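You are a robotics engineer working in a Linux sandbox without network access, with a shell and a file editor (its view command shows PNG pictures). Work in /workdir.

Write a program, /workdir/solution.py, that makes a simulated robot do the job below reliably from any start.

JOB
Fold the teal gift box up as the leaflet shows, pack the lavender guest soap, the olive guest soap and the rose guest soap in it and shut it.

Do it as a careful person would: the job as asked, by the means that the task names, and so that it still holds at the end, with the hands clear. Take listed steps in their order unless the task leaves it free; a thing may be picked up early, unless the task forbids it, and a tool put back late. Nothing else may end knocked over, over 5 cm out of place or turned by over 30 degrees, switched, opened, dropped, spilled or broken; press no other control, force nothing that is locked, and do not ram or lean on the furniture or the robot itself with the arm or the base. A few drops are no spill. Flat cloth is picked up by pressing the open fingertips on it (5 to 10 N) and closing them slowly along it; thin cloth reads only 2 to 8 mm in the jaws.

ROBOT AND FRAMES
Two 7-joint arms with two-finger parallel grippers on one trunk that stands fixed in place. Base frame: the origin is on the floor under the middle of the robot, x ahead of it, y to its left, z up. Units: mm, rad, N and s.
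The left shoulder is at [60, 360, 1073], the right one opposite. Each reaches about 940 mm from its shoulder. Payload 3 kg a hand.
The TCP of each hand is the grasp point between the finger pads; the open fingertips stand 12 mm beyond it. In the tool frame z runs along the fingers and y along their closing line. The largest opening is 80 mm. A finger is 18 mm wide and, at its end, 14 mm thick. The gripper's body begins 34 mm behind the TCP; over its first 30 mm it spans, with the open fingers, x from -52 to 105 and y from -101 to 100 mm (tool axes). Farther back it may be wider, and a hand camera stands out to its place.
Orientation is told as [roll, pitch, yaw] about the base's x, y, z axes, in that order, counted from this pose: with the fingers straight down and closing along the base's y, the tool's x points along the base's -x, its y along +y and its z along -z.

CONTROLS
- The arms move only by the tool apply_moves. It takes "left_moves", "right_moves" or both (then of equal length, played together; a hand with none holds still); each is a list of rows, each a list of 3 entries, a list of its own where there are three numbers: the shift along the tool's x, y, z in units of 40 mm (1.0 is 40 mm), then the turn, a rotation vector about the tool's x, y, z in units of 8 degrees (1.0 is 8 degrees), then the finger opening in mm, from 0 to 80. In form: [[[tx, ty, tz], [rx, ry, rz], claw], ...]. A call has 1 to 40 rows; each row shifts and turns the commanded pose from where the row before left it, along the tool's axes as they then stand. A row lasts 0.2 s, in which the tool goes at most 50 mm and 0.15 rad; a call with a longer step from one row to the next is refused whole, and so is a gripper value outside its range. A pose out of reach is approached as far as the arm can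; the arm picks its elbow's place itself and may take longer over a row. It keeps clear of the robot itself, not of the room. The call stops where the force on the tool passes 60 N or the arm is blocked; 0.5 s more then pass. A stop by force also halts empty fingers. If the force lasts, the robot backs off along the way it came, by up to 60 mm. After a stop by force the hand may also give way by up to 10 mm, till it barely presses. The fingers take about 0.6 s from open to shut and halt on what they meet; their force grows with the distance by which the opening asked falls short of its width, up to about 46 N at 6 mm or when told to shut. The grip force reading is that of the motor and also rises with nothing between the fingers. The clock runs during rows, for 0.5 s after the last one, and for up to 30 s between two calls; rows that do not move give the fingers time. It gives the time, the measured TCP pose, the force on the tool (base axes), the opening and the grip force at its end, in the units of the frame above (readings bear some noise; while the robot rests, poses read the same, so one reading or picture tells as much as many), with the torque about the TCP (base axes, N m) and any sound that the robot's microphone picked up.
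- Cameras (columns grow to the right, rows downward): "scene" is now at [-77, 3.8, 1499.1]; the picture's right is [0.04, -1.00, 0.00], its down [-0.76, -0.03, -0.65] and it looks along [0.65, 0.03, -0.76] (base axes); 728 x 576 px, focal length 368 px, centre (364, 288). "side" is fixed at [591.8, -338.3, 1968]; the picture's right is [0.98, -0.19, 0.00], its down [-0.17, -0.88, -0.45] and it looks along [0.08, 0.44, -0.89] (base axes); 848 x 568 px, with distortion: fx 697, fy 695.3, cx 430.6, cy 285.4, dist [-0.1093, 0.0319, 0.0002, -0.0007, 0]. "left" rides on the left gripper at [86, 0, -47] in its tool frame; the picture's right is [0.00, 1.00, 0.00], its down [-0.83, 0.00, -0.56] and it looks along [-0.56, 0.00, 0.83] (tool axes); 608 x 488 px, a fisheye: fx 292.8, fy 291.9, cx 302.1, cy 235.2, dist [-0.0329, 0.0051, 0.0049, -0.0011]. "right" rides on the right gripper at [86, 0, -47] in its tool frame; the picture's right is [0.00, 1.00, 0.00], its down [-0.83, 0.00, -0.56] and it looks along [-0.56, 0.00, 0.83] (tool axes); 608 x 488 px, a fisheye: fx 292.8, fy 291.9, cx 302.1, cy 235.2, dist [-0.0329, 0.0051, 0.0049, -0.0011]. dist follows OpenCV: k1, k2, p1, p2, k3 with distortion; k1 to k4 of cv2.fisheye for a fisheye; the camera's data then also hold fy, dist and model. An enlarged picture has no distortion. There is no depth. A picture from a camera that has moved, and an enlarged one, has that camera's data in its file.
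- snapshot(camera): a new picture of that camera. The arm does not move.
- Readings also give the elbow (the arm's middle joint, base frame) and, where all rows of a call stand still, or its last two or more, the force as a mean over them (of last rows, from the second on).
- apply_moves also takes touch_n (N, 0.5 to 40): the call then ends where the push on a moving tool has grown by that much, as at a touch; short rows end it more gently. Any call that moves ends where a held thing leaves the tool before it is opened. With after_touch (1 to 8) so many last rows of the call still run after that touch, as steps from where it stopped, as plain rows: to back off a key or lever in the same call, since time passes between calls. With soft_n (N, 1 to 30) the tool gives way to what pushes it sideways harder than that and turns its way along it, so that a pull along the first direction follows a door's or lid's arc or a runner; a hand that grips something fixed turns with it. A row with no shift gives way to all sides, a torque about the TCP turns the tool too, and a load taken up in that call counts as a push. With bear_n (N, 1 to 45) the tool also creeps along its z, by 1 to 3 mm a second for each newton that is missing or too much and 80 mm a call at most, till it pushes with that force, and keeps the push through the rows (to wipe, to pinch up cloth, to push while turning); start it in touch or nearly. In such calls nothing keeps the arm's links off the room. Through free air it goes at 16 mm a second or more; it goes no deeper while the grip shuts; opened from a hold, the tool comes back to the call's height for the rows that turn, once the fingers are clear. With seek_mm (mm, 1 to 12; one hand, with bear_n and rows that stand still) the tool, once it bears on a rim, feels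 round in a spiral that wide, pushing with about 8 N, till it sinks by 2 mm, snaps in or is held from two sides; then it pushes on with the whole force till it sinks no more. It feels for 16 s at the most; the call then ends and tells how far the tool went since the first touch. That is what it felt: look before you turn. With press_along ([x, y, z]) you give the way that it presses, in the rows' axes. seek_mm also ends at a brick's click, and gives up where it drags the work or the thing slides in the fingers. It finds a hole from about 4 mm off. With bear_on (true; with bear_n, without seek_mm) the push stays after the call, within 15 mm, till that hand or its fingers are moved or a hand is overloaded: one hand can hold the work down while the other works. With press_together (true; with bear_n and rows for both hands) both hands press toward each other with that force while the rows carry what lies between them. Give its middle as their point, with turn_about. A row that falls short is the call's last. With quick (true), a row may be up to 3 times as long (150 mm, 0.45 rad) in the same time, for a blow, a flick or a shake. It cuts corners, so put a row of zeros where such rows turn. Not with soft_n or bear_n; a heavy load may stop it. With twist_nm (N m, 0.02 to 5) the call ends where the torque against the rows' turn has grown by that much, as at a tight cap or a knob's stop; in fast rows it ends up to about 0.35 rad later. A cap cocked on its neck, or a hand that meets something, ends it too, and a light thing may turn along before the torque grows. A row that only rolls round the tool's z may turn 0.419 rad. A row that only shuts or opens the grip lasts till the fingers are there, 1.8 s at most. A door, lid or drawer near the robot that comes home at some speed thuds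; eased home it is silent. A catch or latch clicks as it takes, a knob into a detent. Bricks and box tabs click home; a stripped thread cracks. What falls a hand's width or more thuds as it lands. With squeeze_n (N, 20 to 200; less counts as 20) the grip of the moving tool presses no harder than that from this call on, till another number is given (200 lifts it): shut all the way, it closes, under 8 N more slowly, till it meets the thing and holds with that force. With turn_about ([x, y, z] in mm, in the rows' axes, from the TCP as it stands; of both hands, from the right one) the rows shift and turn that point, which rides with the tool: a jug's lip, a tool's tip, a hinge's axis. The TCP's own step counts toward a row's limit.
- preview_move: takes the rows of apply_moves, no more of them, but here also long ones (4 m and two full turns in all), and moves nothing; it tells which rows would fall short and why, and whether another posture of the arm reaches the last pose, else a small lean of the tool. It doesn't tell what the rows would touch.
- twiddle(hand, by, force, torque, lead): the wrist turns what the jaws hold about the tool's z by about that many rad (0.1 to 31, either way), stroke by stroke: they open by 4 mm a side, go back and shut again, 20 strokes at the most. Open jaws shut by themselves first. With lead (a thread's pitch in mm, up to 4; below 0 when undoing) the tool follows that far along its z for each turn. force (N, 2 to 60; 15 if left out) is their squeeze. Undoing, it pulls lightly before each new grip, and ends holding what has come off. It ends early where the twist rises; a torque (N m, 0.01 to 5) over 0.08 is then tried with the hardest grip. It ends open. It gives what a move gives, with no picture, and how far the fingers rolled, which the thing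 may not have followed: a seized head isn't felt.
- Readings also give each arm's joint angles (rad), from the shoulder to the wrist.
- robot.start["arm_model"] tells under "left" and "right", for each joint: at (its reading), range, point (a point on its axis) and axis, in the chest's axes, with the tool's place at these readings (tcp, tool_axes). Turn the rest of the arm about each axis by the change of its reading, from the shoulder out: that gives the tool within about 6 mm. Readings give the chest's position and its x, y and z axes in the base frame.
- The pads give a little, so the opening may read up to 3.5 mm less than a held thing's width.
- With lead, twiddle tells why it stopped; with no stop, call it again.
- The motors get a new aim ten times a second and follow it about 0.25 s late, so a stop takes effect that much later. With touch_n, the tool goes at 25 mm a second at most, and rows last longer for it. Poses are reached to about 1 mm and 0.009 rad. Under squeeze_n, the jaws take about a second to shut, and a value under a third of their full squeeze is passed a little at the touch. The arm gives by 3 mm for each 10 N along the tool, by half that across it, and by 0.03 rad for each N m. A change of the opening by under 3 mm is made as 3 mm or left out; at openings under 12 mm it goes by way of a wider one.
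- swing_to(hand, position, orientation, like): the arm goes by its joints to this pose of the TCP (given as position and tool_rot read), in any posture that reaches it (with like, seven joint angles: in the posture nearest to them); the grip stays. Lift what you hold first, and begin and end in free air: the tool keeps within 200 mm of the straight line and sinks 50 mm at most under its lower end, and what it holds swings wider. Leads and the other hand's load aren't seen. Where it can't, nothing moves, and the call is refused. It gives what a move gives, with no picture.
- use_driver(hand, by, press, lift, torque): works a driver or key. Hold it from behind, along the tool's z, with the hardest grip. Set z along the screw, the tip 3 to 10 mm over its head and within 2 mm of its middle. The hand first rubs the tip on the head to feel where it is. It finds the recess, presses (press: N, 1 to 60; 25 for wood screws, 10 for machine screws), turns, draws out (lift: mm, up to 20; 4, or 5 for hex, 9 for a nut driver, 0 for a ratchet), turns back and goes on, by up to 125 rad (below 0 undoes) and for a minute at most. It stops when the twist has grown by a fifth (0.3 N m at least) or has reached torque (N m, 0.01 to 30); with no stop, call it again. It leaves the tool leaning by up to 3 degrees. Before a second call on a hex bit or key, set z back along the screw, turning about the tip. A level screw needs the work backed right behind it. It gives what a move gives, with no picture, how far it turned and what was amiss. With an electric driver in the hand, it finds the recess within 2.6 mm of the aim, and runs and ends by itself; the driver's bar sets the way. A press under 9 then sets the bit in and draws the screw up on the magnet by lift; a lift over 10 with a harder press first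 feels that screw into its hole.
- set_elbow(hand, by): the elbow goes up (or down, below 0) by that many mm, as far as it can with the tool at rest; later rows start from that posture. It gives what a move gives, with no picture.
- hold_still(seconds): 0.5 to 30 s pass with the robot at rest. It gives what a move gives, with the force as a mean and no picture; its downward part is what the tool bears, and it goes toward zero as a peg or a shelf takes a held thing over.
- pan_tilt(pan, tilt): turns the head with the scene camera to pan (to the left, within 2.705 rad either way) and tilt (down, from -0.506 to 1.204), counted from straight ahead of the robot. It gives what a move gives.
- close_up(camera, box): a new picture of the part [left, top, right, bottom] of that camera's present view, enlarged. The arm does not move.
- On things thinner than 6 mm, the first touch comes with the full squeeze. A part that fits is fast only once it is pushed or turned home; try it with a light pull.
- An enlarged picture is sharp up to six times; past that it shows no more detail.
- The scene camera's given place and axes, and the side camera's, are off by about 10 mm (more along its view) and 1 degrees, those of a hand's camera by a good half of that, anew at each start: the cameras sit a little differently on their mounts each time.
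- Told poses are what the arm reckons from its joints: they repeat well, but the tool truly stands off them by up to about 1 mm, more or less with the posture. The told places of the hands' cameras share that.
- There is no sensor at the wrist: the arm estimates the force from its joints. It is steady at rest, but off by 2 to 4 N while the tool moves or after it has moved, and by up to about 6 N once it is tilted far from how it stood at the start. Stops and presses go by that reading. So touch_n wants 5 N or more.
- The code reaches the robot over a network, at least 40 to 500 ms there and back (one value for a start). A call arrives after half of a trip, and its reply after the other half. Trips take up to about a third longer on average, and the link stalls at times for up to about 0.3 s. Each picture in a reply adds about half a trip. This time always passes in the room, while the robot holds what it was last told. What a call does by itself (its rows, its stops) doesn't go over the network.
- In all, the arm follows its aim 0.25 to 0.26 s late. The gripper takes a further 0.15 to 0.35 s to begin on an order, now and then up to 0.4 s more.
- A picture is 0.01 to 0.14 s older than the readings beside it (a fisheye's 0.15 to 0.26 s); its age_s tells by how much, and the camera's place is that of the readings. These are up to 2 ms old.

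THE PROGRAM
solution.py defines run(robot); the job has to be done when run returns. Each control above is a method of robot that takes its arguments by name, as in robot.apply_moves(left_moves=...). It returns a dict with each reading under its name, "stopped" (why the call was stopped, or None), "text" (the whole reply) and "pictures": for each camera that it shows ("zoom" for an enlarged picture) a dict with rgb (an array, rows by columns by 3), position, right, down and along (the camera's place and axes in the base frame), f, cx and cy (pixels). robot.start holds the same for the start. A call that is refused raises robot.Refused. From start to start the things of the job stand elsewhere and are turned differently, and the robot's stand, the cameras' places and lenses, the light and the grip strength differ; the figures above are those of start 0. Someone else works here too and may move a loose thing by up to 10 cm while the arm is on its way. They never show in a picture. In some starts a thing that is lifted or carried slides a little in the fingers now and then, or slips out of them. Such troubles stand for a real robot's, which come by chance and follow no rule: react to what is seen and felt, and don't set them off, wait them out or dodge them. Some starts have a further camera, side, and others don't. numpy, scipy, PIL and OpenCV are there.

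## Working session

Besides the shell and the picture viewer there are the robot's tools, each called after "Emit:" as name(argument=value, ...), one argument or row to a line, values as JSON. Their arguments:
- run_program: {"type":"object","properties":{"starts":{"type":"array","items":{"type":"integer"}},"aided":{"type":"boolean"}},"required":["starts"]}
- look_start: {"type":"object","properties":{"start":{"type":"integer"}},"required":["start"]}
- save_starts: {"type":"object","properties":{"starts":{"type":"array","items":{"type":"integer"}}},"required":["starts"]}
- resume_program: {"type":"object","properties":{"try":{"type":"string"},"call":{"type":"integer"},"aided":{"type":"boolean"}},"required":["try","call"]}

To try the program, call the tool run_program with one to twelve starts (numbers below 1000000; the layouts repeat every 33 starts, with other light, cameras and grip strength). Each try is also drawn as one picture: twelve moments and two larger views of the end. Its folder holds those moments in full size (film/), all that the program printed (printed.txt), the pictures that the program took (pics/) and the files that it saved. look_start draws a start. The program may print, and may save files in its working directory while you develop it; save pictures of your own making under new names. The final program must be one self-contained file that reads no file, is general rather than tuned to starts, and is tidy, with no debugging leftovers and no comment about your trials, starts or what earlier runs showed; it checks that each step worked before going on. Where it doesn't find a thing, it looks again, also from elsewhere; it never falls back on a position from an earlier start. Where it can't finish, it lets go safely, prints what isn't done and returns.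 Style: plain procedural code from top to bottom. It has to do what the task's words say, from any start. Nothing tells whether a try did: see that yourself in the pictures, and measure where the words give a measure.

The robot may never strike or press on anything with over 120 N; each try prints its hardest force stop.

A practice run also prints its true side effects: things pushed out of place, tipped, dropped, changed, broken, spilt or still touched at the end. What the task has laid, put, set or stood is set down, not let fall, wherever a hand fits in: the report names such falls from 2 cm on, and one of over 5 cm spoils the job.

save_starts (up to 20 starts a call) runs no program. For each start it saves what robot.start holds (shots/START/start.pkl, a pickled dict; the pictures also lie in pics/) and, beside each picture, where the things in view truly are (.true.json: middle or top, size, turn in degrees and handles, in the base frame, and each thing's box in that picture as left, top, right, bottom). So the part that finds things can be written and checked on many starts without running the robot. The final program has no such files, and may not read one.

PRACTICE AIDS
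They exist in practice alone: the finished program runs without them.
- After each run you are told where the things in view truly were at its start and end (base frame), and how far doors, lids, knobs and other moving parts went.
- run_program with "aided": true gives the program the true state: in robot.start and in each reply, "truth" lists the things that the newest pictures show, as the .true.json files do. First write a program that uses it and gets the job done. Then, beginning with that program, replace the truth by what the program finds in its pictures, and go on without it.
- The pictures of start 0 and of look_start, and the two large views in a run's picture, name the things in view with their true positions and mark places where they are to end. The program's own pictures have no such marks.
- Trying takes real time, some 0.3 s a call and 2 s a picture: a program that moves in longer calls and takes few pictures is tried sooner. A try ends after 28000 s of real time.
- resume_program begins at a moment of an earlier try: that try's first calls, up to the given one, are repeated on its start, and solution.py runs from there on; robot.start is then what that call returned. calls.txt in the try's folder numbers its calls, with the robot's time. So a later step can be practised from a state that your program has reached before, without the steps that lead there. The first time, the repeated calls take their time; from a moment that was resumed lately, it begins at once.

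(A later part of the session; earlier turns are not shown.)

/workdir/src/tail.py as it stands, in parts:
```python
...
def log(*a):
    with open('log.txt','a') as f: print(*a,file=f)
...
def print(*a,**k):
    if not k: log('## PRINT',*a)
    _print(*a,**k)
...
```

View /workdir/runs/002_start0/pics/001_zoom.png

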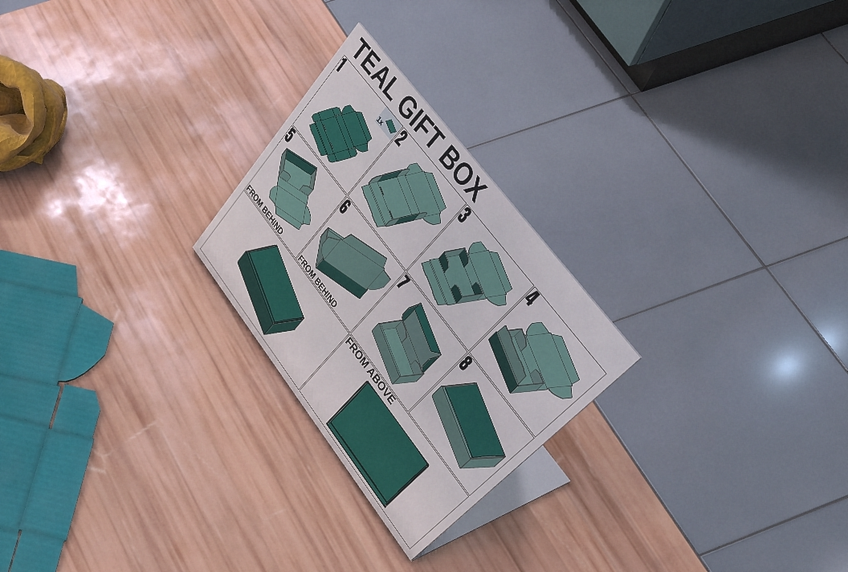

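```bash
cd /workdir && python - <<'E'
import re,glob,numpy as np
for f in sorted(glob.glob('runs/0[345]*/log.txt')):
    last={}
    for l in open(f):
        for k,v in re.findall(r'(box|lave|oliv|rose)=\(([^)]*)\)',l):
            v=np.array(eval(v),float)
            if k in last and np.hypot(*(v-last[k])[:2])>12 and not re.search('push_blank|carry_tray|lay_soap',l): print(f[5:-8],l[:70].strip(),k,last[k],v)
            last[k]=v
E
```

```text
032_start18 118 t207 place_blank/look/park/travel/rise L [   0.7 -179.7   20.2] F box [511. 239. 750. -79.   0.] [526. 247. 750. -81.   0.]
038_start7 261 t616 let_go L [-16.   96.   36.1] F [-1 -1  1] g79.9 RS=36 LFE=70 box [527. 290. 750. -77.   0.] [567. 305. 750. -73.   0.]
039_start4 106 t275 de/fold_panel/look/box_is_seen/park/rise R [ 79.9  -0.4 118.8 box [575. 189. 736. -96.   0.] [578. 201. 736. -97.   0.]
039_start4 316 t800 ap/fold_panel/look/box_is_seen/park/rise R [-60.4 223.1 165.1 box [765. 179. 778.  95.  43.] [783. 188. 778.  98.  42.]
039_start4 320 t812 stand_tray/take_tray/travel L [  0.4 -17.9 112.6] F [-2  0  0 box [783. 188. 778.  98.  42.] [801. 190. 736.  98.   0.]
039_start47 82 t218 de/fold_panel/look/box_is_seen/park/rise R [ 78.9  -0.1 118.6] box [605.  10. 742. -75.   0.] [600.  34. 742. -77.   0.]
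039_start47 241 t643 ap/fold_panel/look/box_is_seen/park/rise R [-60.  221.9 159.3 box [747.  33. 784.  86.  43.] [767.  43. 784.  90.  43.]
039_start47 245 t656 stand_tray/take_tray/travel L [ -0.3 -24.7 106.6] F [4 0 0] g box [767.  43. 784.  90.  43.] [751.  44. 742.  91.   0.]
042_start4 338 t850 pack_soap R [ 222.9 -189.1   43.2] F [1 2 1] g60.0 lave=(868, lave [886. -57. 755. 106.   0.] [868. -63. 778. 106.   0.]
042_start4 340 t855 pack_soap/travel R [ 140.6 -114.1   86.4] F [-2  0  0] g60.0 lave [868. -64. 820. 106.   0.] [771.  -7. 821.  27.   0.]
042_start4 359 t886 pack_soap/travel L [49.   4.6 85.2] F [-2 -3 -2] g61.2 lave=( lave [765.  -4. 823.  29.  14.] [654.  94. 823.  96.   7.]
044_start4 406 t978 shut_lid/tuck_flap/press_on/travel R [  0.4 -66.7  55.8] F [ rose [ 345. -280. 1103.   90.    0.] [ 626.    9.  794. -168.   33.]
044_start4 408 t980 let_go/grip R [  0.3 -65.6  55.3] F [0 1 0] g79.4 rose=(655,- rose [ 626.    9.  794. -168.   33.] [ 655.  -66.  745. -165.  180.]
045_start0 317 t838 look/box_is_seen/box_is_seen/park swing left [-2.6  1.1  2.3 box [572. 148. 785.  10.  42.] [583. 127. 785.  15.  42.]
045_start0 340 t902 stand_tray/take_tray/grip L [ -0.1 -57.2  34.6] F [-2 -2  0] box [585. 122. 785.  15.  42.] [590. 100. 785.  15.  41.]
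045_start3 190 t522 look/box_is_seen/box_is_seen/park swing right [ 0.3 -0.9  0. box [487. -34. 828. -80.  20.] [ 337. -301. 1007. -171.   66.]
045_start3 194 t531 iews_of_the_table/view_from_above/travel R [206.2 -52.5 230. box [ 339. -301. 1007. -171.   65.] [ 105. -197.  140.  -42.  137.]
045_start3 195 t531 ws_of_the_table/view_from_above/snapshot box=(136,-213,116,-5 box [ 105. -197.  140.  -42.  137.] [ 136. -213.  116.  -53.  142.]
045_start47 189 t493 look/box_is_seen/box_is_seen/park swing right [ 0.2 -0.9  0. box [600. -14. 817. -73.  23.] [ 352. -310. 1010. -175.   57.]
045_start47 193 t501 iews_of_the_table/view_from_above/travel R [ 192.7 -188.8  22 box [ 352. -310. 1010. -175.   57.] [ 470. -117.   14.   89.    6.]
045_start47 196 t508 iews_of_the_table/view_from_above/travel L [-85.4  -9.4 230.6 box [ 473. -121.    9.   91.    6.] [ 497. -138.    2.  104.    0.]
046_start0 245 t565 roll_front/rise L [-8.3 97.4 12.1] F [ 0  1 -3] g80.0 RFE=86 box [548. 239. 744. -89.   0.] [580. 208. 744. -76.   0.]
046_start0 298 t675 roll_front R [ 66.3 -48.8  12.7] F [1 0 0] g26.9 RS=80 RFE=88 box [582. 211. 744. -73.   0.] [598. 193. 744. -68.   0.]
046_start0 337 t765 roll_front R [ 68.1 -51.4  50. ] F [2 1 5] g36.2 STOP:nd): th box [609. 189. 744. -63.   0.] [620. 196. 744. -61.   0.]
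046_start0 347 t785 let_go R [ 73.2 -66.4  82.7] F [ 0 -1  0] g35.8 LS=79 LFE=68 box [634. 205. 744. -61.   0.] [648. 210. 744. -60.   0.]
046_start0 611 t1393 shut_lid/tuck_flap L [-0.5 44.1 72.9] F [ 3  1 -1] g79.7 LBE box [572. 127. 744.   9.   0.] [574. 111. 744.   9.   0.]
046_start0 611 t1393 shut_lid/tuck_flap L [-0.5 44.1 72.9] F [ 3  1 -1] g79.7 LBE lave [615. 139. 756. -80.   0.] [617. 123. 756. -80.   0.]
046_start0 611 t1393 shut_lid/tuck_flap L [-0.5 44.1 72.9] F [ 3  1 -1] g79.7 LBE oliv [571. 133. 756. 101.   0.] [575. 116. 756. 100.   0.]
046_start0 611 t1393 shut_lid/tuck_flap L [-0.5 44.1 72.9] F [ 3  1 -1] g79.7 LBE rose [532. 123. 756. 100.   0.] [535. 107. 756. 100.   0.]
046_start0 612 t1394 shut_lid/travel/rise L [ -0.8  44.5 109.7] F [ 2  2 -2] g79. box [574. 111. 744.   9.   0.] [577.  81. 744.   9.   0.]
046_start0 612 t1394 shut_lid/travel/rise L [ -0.8  44.5 109.7] F [ 2  2 -2] g79. lave [617. 123. 756. -80.   0.] [621.  93. 756. -81.   0.]
046_start0 612 t1394 shut_lid/travel/rise L [ -0.8  44.5 109.7] F [ 2  2 -2] g79. oliv [575. 116. 756. 100.   0.] [578.  85. 756. 100.   0.]
046_start0 612 t1394 shut_lid/travel/rise L [ -0.8  44.5 109.7] F [ 2  2 -2] g79. rose [535. 107. 756. 100.   0.] [538.  77. 756. 100.   0.]
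046_start0 613 t1398 shut_lid/travel L [  0.5 -35.   81.8] F [1 3 3] g59.5 BW=45 box [577.  81. 744.   9.   0.] [555.  12. 744.   9.   0.]
046_start0 613 t1398 shut_lid/travel L [  0.5 -35.   81.8] F [1 3 3] g59.5 BW=45 lave [621.  93. 756. -81.   0.] [599.  25. 756. -80.   0.]
046_start0 613 t1398 shut_lid/travel L [  0.5 -35.   81.8] F [1 3 3] g59.5 BW=45 oliv [578.  85. 756. 100.   0.] [557.  17. 756. 101.   0.]
046_start0 613 t1398 shut_lid/travel L [  0.5 -35.   81.8] F [1 3 3] g59.5 BW=45 rose [538.  77. 756. 100.   0.] [516.   8. 756. 100.   0.]
046_start0 614 t1400 shut_lid L [  0.2 -34.9  53.9] F [2 3 6] g59.5 LBE=119 RBE=1 box [555.  12. 744.   9.   0.] [558.  -2. 744.   9.   0.]
046_start0 614 t1400 shut_lid L [  0.2 -34.9  53.9] F [2 3 6] g59.5 LBE=119 RBE=1 lave [599.  25. 756. -80.   0.] [603.   5. 756. -81.   0.]
046_start0 614 t1400 shut_lid L [  0.2 -34.9  53.9] F [2 3 6] g59.5 LBE=119 RBE=1 oliv [557.  17. 756. 101.   0.] [559.   3. 756. 101.   0.]
046_start0 614 t1400 shut_lid L [  0.2 -34.9  53.9] F [2 3 6] g59.5 LBE=119 RBE=1 rose [516.   8. 756. 100.   0.] [519.  -7. 756. 101.   0.]
046_start47 373 t857 /look/box_is_seen/box_is_seen/park/swing swing right [ 0.4 -0 box [609. -22. 949.  -5.   0.] [ 424. -182. 1033.    0.    0.]
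046_start47 373 t857 /look/box_is_seen/box_is_seen/park/swing swing right [ 0.4 -0 lave [652. -24. 961. -95.   0.] [ 467. -179. 1046.  -90.    0.]
046_start47 374 t859 look/box_is_seen/box_is_seen/park/travel R [-242.4 -279.3  35 box [ 424. -182. 1033.    0.    0.] [ 304. -285. 1087.    0.    4.]
046_start47 374 t859 look/box_is_seen/box_is_seen/park/travel R [-242.4 -279.3  35 lave [ 467. -179. 1046.  -90.    0.] [ 346. -282. 1101.  -90.    4.]
046_start47 378 t866 iews_of_the_table/view_from_above/travel R [-190.9 -253.7  30 box [ 304. -285. 1087.    0.    4.] [  40. -258.   39.  -74.   23.]
046_start47 378 t866 iews_of_the_table/view_from_above/travel R [-190.9 -253.7  30 lave [ 346. -282. 1101.  -90.    4.] [  50. -302.   34. -132.   23.]
055_start10 238 t589 roll_front R [ 67.4 -51.2  37.4] F [ 0 -2 -1] g27.0 STOP:nd): box [481. 188. 743. -54.   0.] [490. 196. 743. -51.   0.]
055_start5 268 t583 roll_front R [ 65.7 -50.6  51.1] F [ 1 -1  8] g36.7 LS=79 RS= box [612.  78. 742. -81.   0.] [626.  81. 742. -80.   0.]
058_start10 342 t845 bring_tray/take_tray L [  0.2 -54.1  44.8] F [-2  0  0] g40.0 box [617. 187. 779. 100.  37.] [605. 185. 760. 100.  16.]
058_start12 427 t952 bring_tray/take_tray/travel L [  1.  -49.2  84.3] F [0 1 1] g box [777. 179. 787. 100.  42.] [762. 175. 763. 102.  17.]
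058_start12 428 t955 bring_tray/take_tray L [ -1.7 -53.9  42.8] F [0 0 0] g40.0 bo box [762. 175. 763. 102.  17.] [749. 172. 746. 101.   0.]
058_start13 372 t951 bring_tray/take_tray/travel L [  0.7 -49.8  82.5] F [0 0 0] g box [746. 236. 785. 105.  43.] [731. 234. 771. 106.  27.]
058_start13 373 t953 bring_tray/take_tray L [ -0.4 -54.5  41.9] F [0 0 2] g39.9 bo box [731. 234. 771. 106.  27.] [718. 229. 758. 105.  14.]
```

```bash
cd /workdir && wc -l src/p*.py && cat src/p1_base.py
```

```text
  322 src/p1_base.py
  201 src/p2_vision.py
  151 src/p3_table.py
  131 src/p4_look.py
  244 src/p5_walls.py
  143 src/p6_lid.py
  231 src/p7_soaps.py
   57 src/p8_run.py
 1480 total
"""Folds the teal gift box as its leaflet shows, packs the three guest soaps in it and shuts it.

Lengths are in mm and angles in degrees. The box's frame has its origin under the middle of the
box's floor, with x along the long side, y toward the lid and z up.
"""
from functools import partial
from itertools import product
from types import SimpleNamespace

import cv2
import numpy as np
from scipy.optimize import least_squares
from scipy.spatial.transform import Rotation

HANDS = ("left", "right")
SHOULDER = {"left": np.array([60.0, 360.0]), "right": np.array([60.0, -360.0])}
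PARK = {"left": (350.0, 480.0, 1060.0), "right": (345.0, -280.0, 1110.0)}
PARKED_ELBOW = {"left": 55, "right": 0}
ELBOW_OUT = {"left": 42, "right": 18}  # leaves room between the wrists where both hands work on the box
UP = np.array([0.0, 0.0, 1.0])
TIP = (0.0, 0.0, 12.0)  # between the fingertips, in the tool's frame
FINGER_HALF_WIDTH = 8.7
FINGER_THICKNESS = 13.0
TOUCH_GAP = 0.6  # how far the hand gives way after it has stopped at a touch

S = SimpleNamespace()  # the robot, its last readings and what is known of the things


class Stuck(Exception):
    """A step cannot go on."""


# ---------------------------------------------------------------- geometry

def cos(angle):
    return np.cos(np.radians(angle))


def sin(angle):
    return np.sin(np.radians(angle))


def toward(heading):
    return np.stack([cos(heading), sin(heading), np.zeros_like(heading)], -1)


def heading_of(vector):
    return np.degrees(np.arctan2(vector[..., 1], vector[..., 0]))


def wrap(angle, period=360):
    return (angle + period / 2) % period - period / 2


def length(vector):
    return np.linalg.norm(vector, axis=-1)


def frame(place=(0, 0, 0), turn=(0, 0, 0)):
    matrix = np.eye(4)
    matrix[:3, :3] = Rotation.from_rotvec(np.radians(turn)).as_matrix()
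    matrix[:3, 3] = place
    return matrix


def turned_about(point, turn):
    return frame(point, turn) @ frame(-np.asarray(point))


def turn_of(matrix):
    return np.degrees(Rotation.from_matrix(matrix[:3, :3]).as_rotvec())


def carried(matrix, points):
    return np.asarray(points) @ matrix[:3, :3].T + matrix[:3, 3]


# ---------------------------------------------------------------- the box

CARD = 3.0
BACK_CREASE = np.array([0.0, 61.7, 1.5])
LID_CREASE = np.array([0.0, 61.7, 49.5])  # with the back wall up
FRONT = -58.0  # y of the middle of the finished front wall
RIM = 51.0
BACK_BEND = 42.5  # the angle that the back wall springs back to from square
KEPT_BEND = 0.58  # the part of a deep bend that stays when the card springs back
BALANCE = np.array([0.0, 46.0, 0.0])  # the flat blank's centre of mass
SIDES = {"left": -1, "right": 1}


def make_panels():
    """Each panel's parent, a point of its crease, the way it points and its outline, all as laid flat."""
    def whole(half):
        return half + [(-x, y) for x, y in reversed(half)]

    panels = {
        "floor": (None, (0, 0), (0, 1), whole([(96.5, -61.6), (96.5, 61.7)])),
        "front wall": ("floor", (0, -61.6), (0, -1), whole([(96.5, -109.6), (96.5, -61.6)])),
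        "wall top": ("front wall", (0, -109.6), (0, -1), whole([(93.8, -116.4), (93.8, -109.6)])),
        "inner wall": ("wall top", (0, -116.4), (0, -1),
                       whole([(35, -162.2), (38, -165), (68, -165), (71, -162.2), (91, -162.2), (93.8, -116.4)])),
        "back wall": ("floor", (0, 61.7), (0, 1), whole([(96.5, 61.7), (96.5, 109.7)])),
        "lid": ("back wall", (0, 109.7), (0, 1), whole([(92, 109.7), (92, 222.7)])),
        "flap": ("lid", (0, 222.7), (0, 1), whole([(87, 222.7), (75, 262.7)])),
    }
    for side, s in SIDES.items():
        for part, parent, crease, out, outline in (
                ("side", "floor", (96.5, 0), (1, 0), [(96.5, -58.2), (144.4, -58.2), (144.4, 58.2), (96.5, 58.2)]),
                ("front ear", f"{side} side", (120, -58.2), (0, -1),
                 [(99.5, -58.2), (99.5, -117.8), (132.6, -117.8), (142.5, -98), (142.5, -58.2)]),
                ("back ear", f"{side} side", (120, 58.2), (0, 1),
                 [(142.5, 58.2), (142.5, 94), (132.6, 114), (99.5, 114), (99.5, 58.2)]),
                ("wing", "lid", (92, 180), (1, 0),
                 [(92, 115), (103, 119), (118, 135), (129, 154), (132, 165), (132, 200.5), (92, 216.5)])):
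            panels[f"{side} {part}"] = (parent, (s * crease[0], crease[1]), (s * out[0], out[1]),
                                        [(s * x, y) for x, y in outline[::s]])
    return panels


PANELS = make_panels()


def ground_frame():
    """The box's frame as it would be with the floor on the table."""
    return frame((S.box["x"], S.box["y"], S.box["z"]), (0, 0, S.box["yaw"]))


def tray_frame():
    """The frame of the box's floor. Tipped by 0 the box stands on its floor, and by 1 it rests on its back wall."""
    return ground_frame() @ turned_about(BACK_CREASE, (-S.box["tipped"] * S.box["back wall"], 0, 0))


def box_faces():
    """Both faces of each panel in the base frame, anticlockwise as seen from outside."""
    placed = {None: tray_frame()}
    faces = []
    for name, (parent, crease, out, outline) in PANELS.items():
        placed[name] = placed[parent] @ turned_about((*crease, CARD / 2), S.box[name] * np.cross((*out, 0), UP))
        under = np.pad(np.array(outline, float), ((0, 0), (0, 1)))
        faces += [carried(placed[name], under + CARD * UP), carried(placed[name], under[::-1])]
    return faces


# ---------------------------------------------------------------- moving

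def tool(hand):
    matrix = frame(S.read[hand + "_position"] - S.height_error[hand] * UP)
    matrix[:3, :3] = Rotation.from_euler("xyz", S.read[hand + "_tool_rot"]).as_matrix() * [-1, 1, -1]
    return matrix


def where(hand, corner=TIP):
    """Where a corner of the hand is, in the box's frame."""
    return carried(np.linalg.inv(ground_frame()) @ tool(hand), corner)


def attitude(heading, lean=(0, 0)):
    """Tool axes with the fingers down, the camera toward the heading and the wrist leant toward x and y."""
    z = -np.array([*np.tan(np.radians(lean)), 1.0])
    z /= length(z)
    y = np.cross(z, toward(heading))
    y /= length(y)
    return np.column_stack([np.cross(y, z), y, z])


def spot(point, axes, opening, corner=TIP, within=None):
    """A waypoint that puts a corner of the hand on a point of the box's frame, or of the frame given."""
    matrix = frame(np.asarray(point) - axes @ corner)
    matrix[:3, :3] = axes
    return (ground_frame() if within is None else within) @ matrix, opening


def shifted(hand, shift=(0, 0, 0), opening=None):
    """A waypoint at a shift, along the box's axes, from where the hand is aimed."""
    return frame(ground_frame()[:3, :3] @ shift) @ S.aim[hand], S.opening[hand] if opening is None else opening


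def play(paths, **options):
    """Runs one row for each waypoint of each hand's path, and tells whether the hands got to the end."""
    moves = {}
    for hand, path in paths.items():
        rows = moves[hand + "_moves"] = []
        for pose, opening in path:
            step = np.linalg.inv(S.aim[hand]) @ pose
            rows.append([(step[:3, 3] / 40).tolist(), (turn_of(step) / 8).tolist(), float(opening)])
            S.aim[hand], S.opening[hand] = pose, opening
    S.read = S.robot.apply_moves(**moves, **options)
    S.clicks += str(S.read.get("heard", "")).count("click")
    arrived = not S.read["stopped"]
    for hand in paths:
        force = length(S.read[hand + "_ft_force"])
        miss = np.linalg.inv(tool(hand)) @ S.aim[hand]
        arrived = arrived and length(miss[:3, 3]) < 5 + 0.35 * force and length(turn_of(miss)) < 5
        # Under a load the tool stands off its aim, and the next rows count from the aim.
        if not arrived or force < 5 or "bear_n" in options:
            S.aim[hand] = tool(hand)
    return arrived


def move(hand, *waypoints, step=35, **options):
    """Goes straight from waypoint to waypoint, and tells whether the hand got to the end."""
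    path, last = [], S.aim[hand]
    for pose, opening in waypoints:
        leg = np.linalg.inv(last) @ pose
        shift, turn = leg[:3, 3], turn_of(leg)
        rows = int(max(length(shift) / step, length(turn) / 8)) + 1
        path += [(last @ frame(shift * k / rows, turn * k / rows), opening) for k in range(1, rows + 1)]
        last = pose
    return all(play({hand: path[k:k + 40]}, **options) for k in range(0, len(path), 40))


def go(hand, *waypoints, **options):
    if not move(hand, *waypoints, **options):
        raise Stuck(f"the {hand} hand did not get where it was sent ({S.read['stopped'] or 'it fell short'})")


def grip(hand, opening, **options):
    """Opens or shuts the fingers and gives the opening that they came to."""
    move(hand, shifted(hand, opening=opening), **options)
    return S.read[hand + "_gripper_width"]


def touch_down(hand, depth, step=1.5):
    if move(hand, shifted(hand, -depth * UP), step=step, touch_n=6) or not S.read["stopped"]:
        raise Stuck(f"the {hand} hand felt nothing under it")


def bear(hand, force, along=-UP, **options):
    """Presses along a direction of the box's frame."""
    along = tool(hand)[:3, :3].T @ ground_frame()[:3, :3] @ along
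    play({hand: [shifted(hand)] * 6}, bear_n=force, press_along=along.tolist(), **options)


def wait(seconds):
    S.read = S.robot.hold_still(seconds=seconds)


def rise(hand, height):
    """Lifts the fingertips to a height over the table, first easing off what they press on."""
    if length(S.read[hand + "_ft_force"]) > 8:
        move(hand, shifted(hand, 20 * UP), step=8)
        S.aim[hand] = tool(hand)
    if where(hand)[2] < height - 5:
        move(hand, shifted(hand, (height - where(hand)[2]) * UP), step=20)


def wrist_turn(hand, pose):
    """How far the wrist is turned from the middle of its range."""
    return wrap(heading_of(pose[:3, 0]) - heading_of(SHOULDER[hand] - pose[:2, 3]) - 45 * SIDES[hand])


def clear_height():
    return max(100, np.vstack(box_faces())[:, 2].max() - S.box["z"] + 50)


def posture(hand, pose, swivel):
    """Joint angles, in rad, that put the tool at a pose with the elbow swung outward by an angle."""
    model, side = S.arm_model[hand], SIDES[hand]

    def misses(angles):
        link, joints = frame(S.read["chest position"]), []
        for point, axis, turn in zip(model["point"], np.array(model["axis"]), np.degrees(angles - model["at"])):
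            joints.append(carried(link, point))
            link = link @ turned_about(point, turn * axis)
        elbow, wrist = joints[3] - joints[0], joints[4] - joints[0]
        out = np.cross(wrist, UP)
        swung = np.degrees(np.arctan2(side * elbow @ out, elbow @ np.cross(out, wrist) / length(wrist)))
        askew = link[:3, :3] @ np.transpose(model["tool_axes"]) - pose[:3, :3]
        return [*(carried(link, model["tcp"]) - pose[:3, 3]), *(100 * askew.ravel()), swung - swivel]

    bearing = side * heading_of(pose[:2, 3] - SHOULDER[hand])
    guess = [bearing - 1.6 * swivel, 45, 1.5 * swivel, 120, -1.5 * swivel, 55, -side * wrist_turn(hand, pose) - 45]
    angles = least_squares(misses, np.radians(guess), max_nfev=40).x
    if swivel and angles[1] < 0:  # the shoulder's three joints give the same posture in two ways
        angles[:3] = angles[:3] * [1, -1, 1] + [np.pi, 0, np.pi]
    middle = np.mean(model["range"], 1)
    return middle + wrap(angles - middle, 2 * np.pi)


def swing(hand, pose, swivel=0):
    """Goes through free air by the joints, and tells whether the robot found a way."""
    orientation = Rotation.from_matrix(pose[:3, :3] * [-1, 1, -1]).as_euler("xyz")
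    try:
        S.read = S.robot.swing_to(hand=hand, position=pose[:3, 3].tolist(), orientation=orientation.tolist(),
                                  like=posture(hand, pose, swivel).tolist())
    except S.robot.Refused:
        return False
    S.aim[hand] = tool(hand)
    return True


def is_parked(hand):
    return length(tool(hand)[:3, 3] - PARK[hand]) < 10


def travel(hand, waypoint, height=None, elbow_out=True):
    """Goes up, across and down to a waypoint, with the wrist turning the way that its joint allows."""
    height, (end, opening) = height or clear_height(), waypoint
    over = frame(max(0, S.box["z"] + height - carried(end, TIP)[2]) * UP) @ end
    way = over[:3, 3] - PARK[hand]
    if is_parked(hand) and length(way) > 10:
        move(hand, (frame(0.4 * way) @ S.aim[hand], opening), step=45)
        swing(hand, frame(-0.08 * way) @ over, ELBOW_OUT[hand] * elbow_out)
    rise(hand, height)
    start = S.aim[hand]
    turn = wrist_turn(hand, end) - wrist_turn(hand, start)
    turn += wrap(heading_of(end[:3, 0]) - heading_of(start[:3, 0]) - turn)
    halfway = frame((over[:3, 3] - start[:3, 3]) / 2) @ turned_about(start[:3, 3], turn / 2 * UP) @ start
    go(hand, *[(pose, opening) for pose in ([halfway] if abs(turn) > 120 else []) + [over, end]])


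def park(*hands):
    """Takes the arms out of the scene camera's view of the work."""
    hands = [hand for hand in hands if not is_parked(hand)]
    for hand in hands:
        rise(hand, clear_height() + 20)
    for hand in hands:
        pose, opening = spot(PARK[hand], attitude(180), S.opening[hand], (0, 0, 0), np.eye(4))
        swing(hand, frame(0.4 * (tool(hand)[:3, 3] - PARK[hand])) @ pose, PARKED_ELBOW[hand])
        travel(hand, (pose, opening))
```

```bash
cd /workdir && cat src/p2_vision.py
```

```text
# ---------------------------------------------------------------- seeing

def make_view(camera, picture):
    pose = frame(picture["position"])
    pose[:3, :3] = np.column_stack([picture["right"], picture["down"], picture["along"]])
    rgb = cv2.GaussianBlur(picture["rgb"].astype(np.float32), (0, 0), 0.8)
    return SimpleNamespace(camera=camera, pose=pose, rgb=rgb, fisheye=picture.get("dist"),
                           focal=np.array([picture["f"], picture.get("fy", picture["f"])]),
                           centre=np.array([picture["cx"], picture["cy"]]) - 0.5)


def snapshot(camera):
    return make_view(camera, S.robot.snapshot(camera=camera)["pictures"][camera])


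def close_up(points, margin):
    """An enlarged view from the scene camera round these points."""
    pixels = project(S.scene, points)
    margin = margin / scale(S.scene, points).mean()
    size = S.scene.rgb.shape[1::-1]
    box = np.clip([pixels.min(0) - margin, pixels.max(0) + margin], 0, size).astype(int)
    return make_view("scene", S.robot.close_up(camera="scene", box=box.ravel().tolist())["pictures"]["zoom"])


def camera_pose(view):
    mount = S.mount[view.camera]
    return view.pose @ frame(mount[:3], mount[3:])


def project(view, points):
    local = carried(np.linalg.inv(camera_pose(view)), points)
    across, depth = local[..., :2], local[..., 2:]
    if view.fisheye is None:
        return view.centre + view.focal * across / np.maximum(depth, 1)
    radius = length(across)[..., None] + 1e-9
    angle = np.arctan2(radius, depth)
    return view.centre + view.focal * across / radius * angle * np.polyval([*view.fisheye[::-1], 1], angle ** 2)


def seen_at(view, pixel, z):
    """The point at this height that a pixel shows."""
    across = (pixel - view.centre) / view.focal
    if view.fisheye is not None:
        angles = np.linspace(0, 1.5, 100)
        angle = np.interp(length(across), angles * np.polyval([*view.fisheye[::-1], 1], angles ** 2), angles)
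        across = across * np.tan(angle) / (length(across) + 1e-9)
    eye = camera_pose(view)
    ray = eye[:3, :3] @ [*across, 1]
    return eye[:3, 3] + ray * (eye[2, 3] - z) / max(-ray[2], 0.05)


def scale(view, points):
    """The mm that a pixel spans at these points."""
    return length(points - view.pose[:3, 3]) / view.focal[0]


def sample(image, pixels, outside=np.nan):
    pixels = pixels.astype(np.float32)
    return cv2.remap(image, pixels[..., 0], pixels[..., 1], cv2.INTER_LINEAR, borderValue=(outside,) * 3)


def tealness(rgb):
    """Above zero where the colour is the box's."""
    return rgb @ np.array([-1.42, 0.5, 0.5], np.float32)


def silhouette(view, faces):
    mask = np.zeros(view.rgb.shape[:2], np.float32)
    corners = np.round(project(view, np.vstack(faces)) * 8).astype(np.int32)
    for outline in np.split(corners, np.cumsum([len(face) for face in faces])[:-1]):
        cv2.fillPoly(mask, [outline], 1, shift=3)
    return mask


def in_sight(view, faces):
    """Whether a face, or each of several, is turned to the camera."""
    normals = np.cross(faces, np.roll(faces, -1, -2)).sum(-2)
    return (normals * (view.pose[:3, 3] - faces[..., 0, :])).sum(-1) > 0


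def rim_faces(top, bottom):
    """The faces that join a top face to a bottom face."""
    return np.stack([np.roll(bottom[::-1], 1, 0), bottom[::-1], top, np.roll(top, 1, 0)], 1)


def match_outline(view, field, shape, reach):
    """Pairs points on a shape's outline with the nearest places where the field falls through zero.

    Gives a function that tells how far each pair is apart, and the share of the outline that was found.
    """
    faces = shape()
    corners = np.vstack(faces)
    blends, first = [], 0
    for face in faces:
        if in_sight(view, face):
            for k in range(len(face)):
                a, b = first + k, first + (k + 1) % len(face)
                count = int(length(corners[a] - corners[b]) / 4)
                blends += [(a, b, (j + 0.5) / count) for j in range(count)]
        first += len(face)
    a, b, part = (np.array(column) for column in zip(*blends))
    points = corners[a] + (corners[b] - corners[a]) * part[:, None]
    pixels, size = project(view, points), scale(view, points)
    along = project(view, points + (corners[b] - corners[a]) / 100) - pixels
    outward = along[:, ::-1] * [-1, 1] / length(along)[:, None]

    def across(image, offsets):
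        return sample(image, pixels[:, None] + (outward / size[:, None])[:, None] * offsets[:, None])

    on_outline = across(silhouette(view, faces), np.array([2.5, 6.0])).max(1) < 0.5
    if shape is box_faces:  # the card's cut edges are brown, and hide the outline where they lie before it
        rims = np.vstack([rim_faces(*pair) for pair in zip(faces[::2], faces[1::2])])
        on_outline &= across(silhouette(view, rims[in_sight(view, rims)]), np.array([-1.0, -3.0])).max(1) < 0.5
    offsets = np.linspace(-reach, reach, 41)
    profile = across(field, offsets)
    falls = (profile[:, :-1] > 0) & (profile[:, 1:] <= 0)
    found = np.flatnonzero(on_outline & falls.any(1))
    if len(found) == 0:
        return lambda: np.zeros(0), 0.0
    nearest = np.where(falls, abs(offsets[:-1]), np.inf).argmin(1)[found]
    # The edge itself lies at the middle of the field's fall.
    nearby = np.linspace(-4, 4, 17) * size[found, None] + offsets[nearest, None]
    profile = sample(field, pixels[found, None] + (outward / size[:, None])[found, None] * nearby[..., None], 0)
    fall = np.maximum(-np.diff(profile), 1e-3) ** 2
    seen = (fall * (nearby[:, 1:] + nearby[:, :-1]) / 2).sum(1) / fall.sum(1)

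    def misses():
        now = np.vstack(shape())
        moved = project(view, now[a] + (now[b] - now[a]) * part[:, None]) - pixels
        return ((moved * outward).sum(1) * size)[found] - seen

    return misses, len(found) / max(1, on_outline.sum())


def adjust(unknowns, measures, tolerance):
    """Changes the unknowns, each (holder, key, spread), till the measures are least, heeding no outliers."""
    guess = np.array([holder[key] for holder, key, _ in unknowns], float)
    stiffness = np.array([spread ** -2.0 for _, _, spread in unknowns])

    def misses(values):
        for (holder, key, _), value in zip(unknowns, values):
            holder[key] = value
        return np.concatenate([measure() for measure in measures])

    values = guess
    miss = misses(values)
    slopes = np.array([(misses(values + nudge) - miss) / 0.05 for nudge in 0.05 * np.eye(len(guess))])
    for _ in range(4):
        weighted = slopes / (1 + (miss / tolerance) ** 2)
        values = values - np.linalg.solve(weighted @ slopes.T + np.diag(stiffness),
                                          weighted @ miss + stiffness * (values - guess))
        miss = misses(values)


def fit(view, field, shape, unknowns, reach):
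    """Fits a shape to a view, and gives the share of its outline that then agrees with the picture."""
    for width in np.geomspace(reach, 3, 7):
        adjust(unknowns, [match_outline(view, field, shape, width)[0]], width / 3)
    return match_outline(view, field, shape, 2.5)[1]


def best_of(trials):
    return max(trials, key=lambda trial: trial[0])


def place_unknowns(thing):
    return [(thing, "x", 50), (thing, "y", 50), (thing, "yaw", 20)]


def overlap(view, faces, patch):
    mask = silhouette(view, faces) > 0
    return (mask & patch).sum() / max(1, (mask | patch).sum())


def search_box(view, know_height):
    """Lays the box, as it is folded now, on the teal patch of a view that is most like it."""
    teal = cv2.morphologyEx((tealness(view.rgb) > 0).astype(np.uint8), cv2.MORPH_CLOSE, np.ones((3, 3)))
    cv2.fillPoly(teal, cv2.findContours(teal, cv2.RETR_EXTERNAL, cv2.CHAIN_APPROX_SIMPLE)[0], 1)
    _, labels, stats, centres = cv2.connectedComponentsWithStats(teal)
    before, eye = dict(S.box), view.pose[2, 3]
    best = (0, before)
    for label in 1 + np.argsort(-stats[1:, cv2.CC_STAT_AREA])[:3]:
        if length(seen_at(view, centres[label], before["z"])[:2]) > 1200:
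            continue
        for yaw in range(-180, 180, 8):
            S.box.update(zip("xy", seen_at(view, centres[label], before["z"])), z=before["z"], yaw=yaw)
            for _ in range(3):
                drawn = cv2.moments(silhouette(view, box_faces()), True)
                if drawn["m00"] == 0:
                    break
                middle = seen_at(view, np.array([drawn["m10"], drawn["m01"]]) / drawn["m00"], S.box["z"])
                if not know_height:
                    too_large = np.sqrt(drawn["m00"] / stats[label, cv2.CC_STAT_AREA])
                    S.box["z"] = eye - np.clip((eye - S.box["z"]) * too_large, 450, 1100)
                for key, change in zip("xy", seen_at(view, centres[label], S.box["z"]) - middle):
                    S.box[key] += change
            best = best_of([best, (overlap(view, box_faces(), labels == label), dict(S.box))])
    S.box.update(best[1] if best[0] > 0.7 else before)
    return best[0] > 0.7
```

```bash
cd /workdir && cat src/p3_table.py
```

```text
# ---------------------------------------------------------------- room on the table

CELL = 5
MAP_CORNER = np.array([100, -800])
MAP_SIZE = (220, 360)
BOARD_BORDER = 50  # the soaps' board, which looks much like the table, reaches this far beyond them
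FRICTION_RADIUS = 150
# Points on the blank's edge to push at, with the heading into the card.
PUSH_POINTS = [(144.4, -35, 180), (144.4, 35, 180), (142.5, -80, 180), (142.5, 78, 180), (132, 183, 180),
               (0, -162.2, 90), (53, -165, 90), (0, 262.7, 270), (58, 262.7, 270)]

# What each stage needs: the box's yaw against the arms' line of approach, and points of the box's plan
# that have to be free, to lie on the table, and to be within reach of each wrist.
BLANK = [(91, -165), (140, -112), (144, -40), (144, 35), (140, 110), (132, 200), (75, 263), (0, 263), (0, -165),
         (50, -80), (50, 0), (50, 90), (50, 180)]
ON_THE_WAY = {"room": BLANK, "support": [(60, 46), (35, -5), (35, 100)]}
FOR_WALLS = {"yaw": -90, "room": BLANK + [(180, -90), (180, 0), (180, 90), (70, -200)],
             "support": [(50, -38), (96, 0), (96, 220)],
             "left": [(-50, 98), (-165, 90), (-150, -63)], "right": [(65, 0), (150, 90), (150, -63), (60, -185)]}
TRAY = [(98, -63), (98, -20), (98, 25), (98, 70), (98, 115), (129, 155), (132, 200), (75, 263), (25, 263),
        (0, 150), (0, 30), (0, -63), (50, -63)]
FOR_WINGS = {"yaw": 90, "tipped": 1, "room": TRAY + [(170, 182), (60, 300)], "support": [(96, -30), (85, 215)],
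             "left": [(0, 70), (150, 182), (40, 143)], "right": [(-108, 195), (-150, 182), (-60, 290)]}
FOR_LID = {"yaw": 0, "tipped": 0, "room": TRAY + [(40, -110), (0, 300)], "support": [(70, -62), (70, 200)],
           "left": [(45, 0), (-45, 0), (0, 330)], "right": [(45, 0), (-45, 0), (0, -200)]}


def distance_from(mask):
    return cv2.distanceTransform((~mask).astype(np.uint8), cv2.DIST_L2, 5) * CELL


def broad_parts(mask, width):
    return cv2.morphologyEx(mask.astype(np.uint8), cv2.MORPH_OPEN, np.ones((width, width)))


def map_table():
    """Maps how far each place lies inside the table's edge, and how far from the other things on it."""
    cells = MAP_CORNER + CELL * np.indices(MAP_SIZE).T
    pixels = project(S.scene, np.insert(cells.astype(float), 2, S.box["z"], -1))
    from_box = distance_from(sample(silhouette(S.scene, box_faces()), pixels, 0) > 0.5)
    colour = np.log(cv2.blur(sample(S.scene.rgb, pixels, 0), (3, 3)) + 1)
    colour -= np.median(colour[(from_box > 15) & (from_box < 60)], 0)
    shade = colour.mean(-1)
    bare = (length(colour - shade[..., None]) < 0.12) & (shade > -0.35) | (from_box < 15)
    labels = cv2.connectedComponents(broad_parts(bare, 13), connectivity=4)[1]
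    top = ((labels == np.median(labels[from_box == 0])) & (from_box > 50)).astype(np.uint8)
    top = cv2.fillConvexPoly(top, cv2.convexHull(cv2.findNonZero(top)), 1) > 0
    S.inside = distance_from(~top) - distance_from(top)
    S.room = distance_from(broad_parts((S.inside > 20) & ~bare, 6) > 0)


def mapped(table_map, points):
    cells = np.clip((points - MAP_CORNER) / CELL + 0.5, 0, np.array(MAP_SIZE) - 1).astype(int)
    return table_map[cells[..., 1], cells[..., 0]]


def box_place():
    return np.array([S.box["x"], S.box["y"], S.box["yaw"]])


def laid(places, points):
    """Where points of the box's plan lie on the table, for each of its places (x, y, yaw)."""
    x, y, yaw = np.moveaxis(places, -1, 0)[..., None]
    a, b = np.asarray(points).T
    return np.stack([x + a * cos(yaw) - b * sin(yaw), y + a * sin(yaw) + b * cos(yaw)], -1)


def mirrored(points):
    return points + [(-x, y) for x, y in points]


def reach_margin(hand, points):
    distance = length(points - SHOULDER[hand])
    return np.minimum(np.minimum(790 - distance, distance - 300), points[..., 0] - 290)


def table_margin(places, needs):
    """By how many mm each place gives the room and the support that a stage of the work needs."""
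    room = mapped(S.room, laid(places, mirrored(needs["room"]))).min(-1) - BOARD_BORDER
    return np.minimum(room, mapped(S.inside, laid(places, mirrored(needs["support"]))).min(-1) - 10)


def merit(places, needs):
    """How well each place suits a stage of the work: about its least margin in mm."""
    margins = [table_margin(places, needs), np.full(places.shape[:-1], 50)]
    margins += [reach_margin(hand, laid(places, needs[hand])).min(-1) for hand in HANDS]
    between_arms = np.mean([heading_of(places[..., :2] - SHOULDER[hand]) for hand in HANDS], 0)
    askew = wrap(places[..., 2] - between_arms - needs["yaw"])
    return -8 * np.logaddexp.reduce(-np.array(margins) / 8) - (askew / 8) ** 2


def best_place(needs, slid=True):
    """The best place for a stage of the work, with a straight way free if the box is to be slid there."""
    places = np.mgrid[380:860:10, -250:500:10, -20:51:5].reshape(3, -1).T + [0, 0, needs["yaw"]]
    merits = merit(places, needs)
    way = places - box_place()
    way[:, 2] = wrap(way[:, 2])
    for part in (0.2, 0.4, 0.6, 0.8) if slid else ():
        room = mapped(S.room, laid(box_place() + part * way, mirrored(TRAY))).min(-1)
        merits += np.minimum(0, room - BOARD_BORDER - 10)
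    return places[np.argmax(merits - length(way) / 100)].astype(float)


def push_result(contact, heading, distance):
    """How a push on a point of the flat blank shifts and turns it, in the box's frame."""
    arm = np.append(contact, 0) - BALANCE
    spin = np.cross(arm, toward(heading)) / FRICTION_RADIUS ** 2
    travel_of_middle = distance / length(toward(heading) + np.cross(spin, arm))
    turn = np.degrees(spin * travel_of_middle)
    result = frame(travel_of_middle * toward(heading + turn[2] / 2)) @ turned_about(BALANCE, turn)
    return np.append(result[:2, 3], turn[2])


def plan_push(goal):
    """The first of the few pushes that bring the flat blank nearest to a place, or None if none would help."""
    pushes = [(contact, inward, inward + slant, distance)
              for x, y, normal in PUSH_POINTS for contact, inward in (((x, y), normal), ((-x, y), 180 - normal))
              for slant in (-20, 0, 20) for distance in (12, 25, 45, 75, 110)]
    fingers = np.array([contact - 25 * toward(inward)[:2] for contact, inward, _, _ in pushes])
    halves, results = (np.array([push_result(contact, heading, part * distance)
                                 for contact, _, heading, distance in pushes]) for part in (0.5, 1))

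    def after(places, changes):
        return np.dstack([laid(places, changes[:, :2]), places[:, 2:] + changes[:, 2]])

    def remaining(places):
        off = places - goal
        return np.hypot(length(off[..., :2]), 2.6 * wrap(off[..., 2]))

    places, spent, firsts = box_place()[None], np.zeros(1), None
    best = (remaining(places)[0], None)
    for _ in range(7):
        ends = after(places, results)
        margin = np.minimum(table_margin(ends, ON_THE_WAY), table_margin(after(places, halves), ON_THE_WAY))
        starts = laid(places, fingers)
        margin = np.minimum(margin, mapped(S.room, starts) - BOARD_BORDER)
        strokes = np.array([starts, starts + ends[..., :2] - places[:, None, :2]])
        reaches = np.array([reach_margin(hand, strokes).min(0) for hand in HANDS])
        too_far = reaches.max(0) < (10 if firsts is None else 25)
        if firsts is None:
            pushes = [(HANDS[k], *push) for k, push in zip(reaches[:, 0].argmax(0), pushes)]
        costs = (spent[:, None] + 5 + np.maximum(0, 30 - margin) ** 2 / 20 + 1000 * too_far).ravel()
        ends = ends.reshape(-1, 3)
        order = np.argsort(costs + remaining(ends))[:3000]
        order = order[np.sort(np.unique(np.round(ends[order] / [14, 14, 5]), axis=0, return_index=True)[1])][:100]
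        firsts = order if firsts is None else firsts[order // len(pushes)]
        places, spent = ends[order], costs[order]
        best = min(best, (spent[0] + remaining(places)[0], pushes[firsts[0]]), key=lambda plan: plan[0])
    return best[1]
```

```bash
cd /workdir && cat src/p4_look.py
```

```text
# ---------------------------------------------------------------- finding the box

def mount_unknowns(camera):
    return [(S.mount[camera], k, 10 if k < 3 else 1) for k in range(6)]


def fit_box(view, unknowns, reach):
    return fit(view, tealness(view.rgb), box_faces, unknowns, reach)


def box_close_up():
    return close_up(np.vstack(box_faces()), 60)


def view_from_above(hand, point, aside=0, turn=0, height=185):
    """A view of a point on the table from the hand's camera."""
    out = point[:2] - SHOULDER[hand]
    heading = heading_of(out) + 180
    out = out + (85 * toward(heading + turn) + aside * toward(heading + 90))[:2]
    place = SHOULDER[hand] + out * np.clip(length(out), 330, 740) / length(out)
    travel(hand, spot((*place, S.box["z"] + height), attitude(heading + turn), 80, within=np.eye(4)), elbow_out=False)
    return snapshot(hand)


def views_of_the_table():
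    """One view after another, for as long as something is not found."""
    S.scene = snapshot("scene")
    yield S.scene
    for hand, x, y in (("right", 560, -200), ("left", 650, 50), ("left", 600, 350)):
        yield view_from_above(hand, np.array([x, y]), height=230)
        park(hand)


def read_creases(view, panels):
    """Finds how far these panels are folded, up to the angles given, and gives the share of the outline seen."""
    teal = tealness(view.rgb) > 0
    for name, most in 3 * list(panels.items()):
        scores = {}
        for S.box[name] in np.linspace(0, most, 19):
            scores[S.box[name]] = overlap(view, box_faces(), teal) + S.box[name] / 20000
        S.box[name] = max(scores, key=scores.get)
    return fit_box(view, place_unknowns(S.box) + [(S.box, name, 1) for name in panels], 8)


def expect(angles):
    """Notes how far panels are about to be folded, for the next look to check."""
    S.box.update(angles)
    S.unchecked.update(angles)


def half_folded():
    return {name: angle / 2 for name, angle in S.unchecked.items() if name in PANELS}


def match_box():
    """Tries the box as expected, a little out of place and half folded. Gives the best share seen and that box."""
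    park(*HANDS)
    before, view, trials = dict(S.box), box_close_up(), []
    panels = {name: angle for name, angle in S.unchecked.items() if name in PANELS}
    stances = (0, 1) if "tipped" in S.unchecked else [S.box["tipped"]]
    for shape, tipped, reach in product(({}, half_folded()), stances, (5, 30)):
        S.box.update({**before, **shape}, tipped=tipped)
        fit_box(view, place_unknowns(S.box), reach)
        trials.append((read_creases(view, panels) - 0.03 * bool(shape), dict(S.box)))
    S.box.update(before)
    return best_of(trials)


def look():
    """Finds where the box is now, and how far the panels that were last worked on are folded."""
    before, sprung = dict(S.box), {**S.box, **half_folded()}
    trials = [(0.65, None), match_box()]
    if best_of(trials)[0] < 0.78:
        loose = {name: before[name] for name in PANELS if before[name] not in (0, 90)}
        if before["tipped"]:
            loose.pop("back wall", None)
        if before["back wall"]:
            loose["tipped"] = 1
        S.unchecked = {**loose, **S.unchecked}
        trials.append(match_box())
        for view in views_of_the_table():
            for shape in (before, sprung):
                S.box.update(shape)
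                trials += [match_box()] if search_box(view, True) else []
            if best_of(trials)[1]:
                break
    found = best_of(trials)[1]
    S.box.update(found or before)
    if not found:
        raise Stuck("the box is not to be seen as it should be")
    S.unchecked = {}


def align_scene_camera():
    """Corrects the scene camera's place so that it shows the box where the left hand's camera did."""
    park(*HANDS)
    view = box_close_up()
    fit_box(view, mount_unknowns("scene")[3:], 45)
    return fit_box(view, mount_unknowns("scene"), 10) > 0.6


def survey():
    """Finds the flat blank, feels the table's height, and uses the blank to correct the cameras' places."""
    S.mount = {camera: np.zeros(6) for camera in ("scene", *HANDS)}
    for hand in HANDS:
        out = tool(hand)[:2, 3] - SHOULDER[hand]
        go(hand, (frame((*(out * (340 / length(out) - 1)), 0)) @ tool(hand), 80))
    park(*HANDS)
    if not any(search_box(view, view.camera != "scene") for view in views_of_the_table()):
        raise Stuck("the flat box is nowhere to be seen")
    park(*HANDS)
    first_view = box_close_up()
    fit_box(first_view, place_unknowns(S.box) + [(S.box, "z", 50)], 15)
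    middle = carried(ground_frame(), BALANCE)
    travel("left", spot(middle + 70 * UP, attitude(180), 0, within=np.eye(4)))
    touch_down("left", 120, step=4)
    rise("left", where("left")[2] + 8)
    touch_down("left", 30, step=1)
    S.box["z"] += where("left")[2] - CARD - TOUCH_GAP

    views = [view_from_above("left", middle, aside, turn) for aside, turn in ((100, 50), (-100, 50), (0, -110))]
    fit_box(views[2], place_unknowns(S.box), 45)
    for width in np.geomspace(25, 3, 8):
        matches = [match_outline(view, tealness(view.rgb), box_faces, width) for view in views]
        adjust(place_unknowns(S.box) + mount_unknowns("left"), [misses for misses, _ in matches], width / 3)
    if (min(share for _, share in matches) < 0.5 or not align_scene_camera()
            or match_outline(first_view, tealness(first_view.rgb), box_faces, 8)[1] < 0.6):
        raise Stuck("the views of the flat box do not agree")
    map_table()
```

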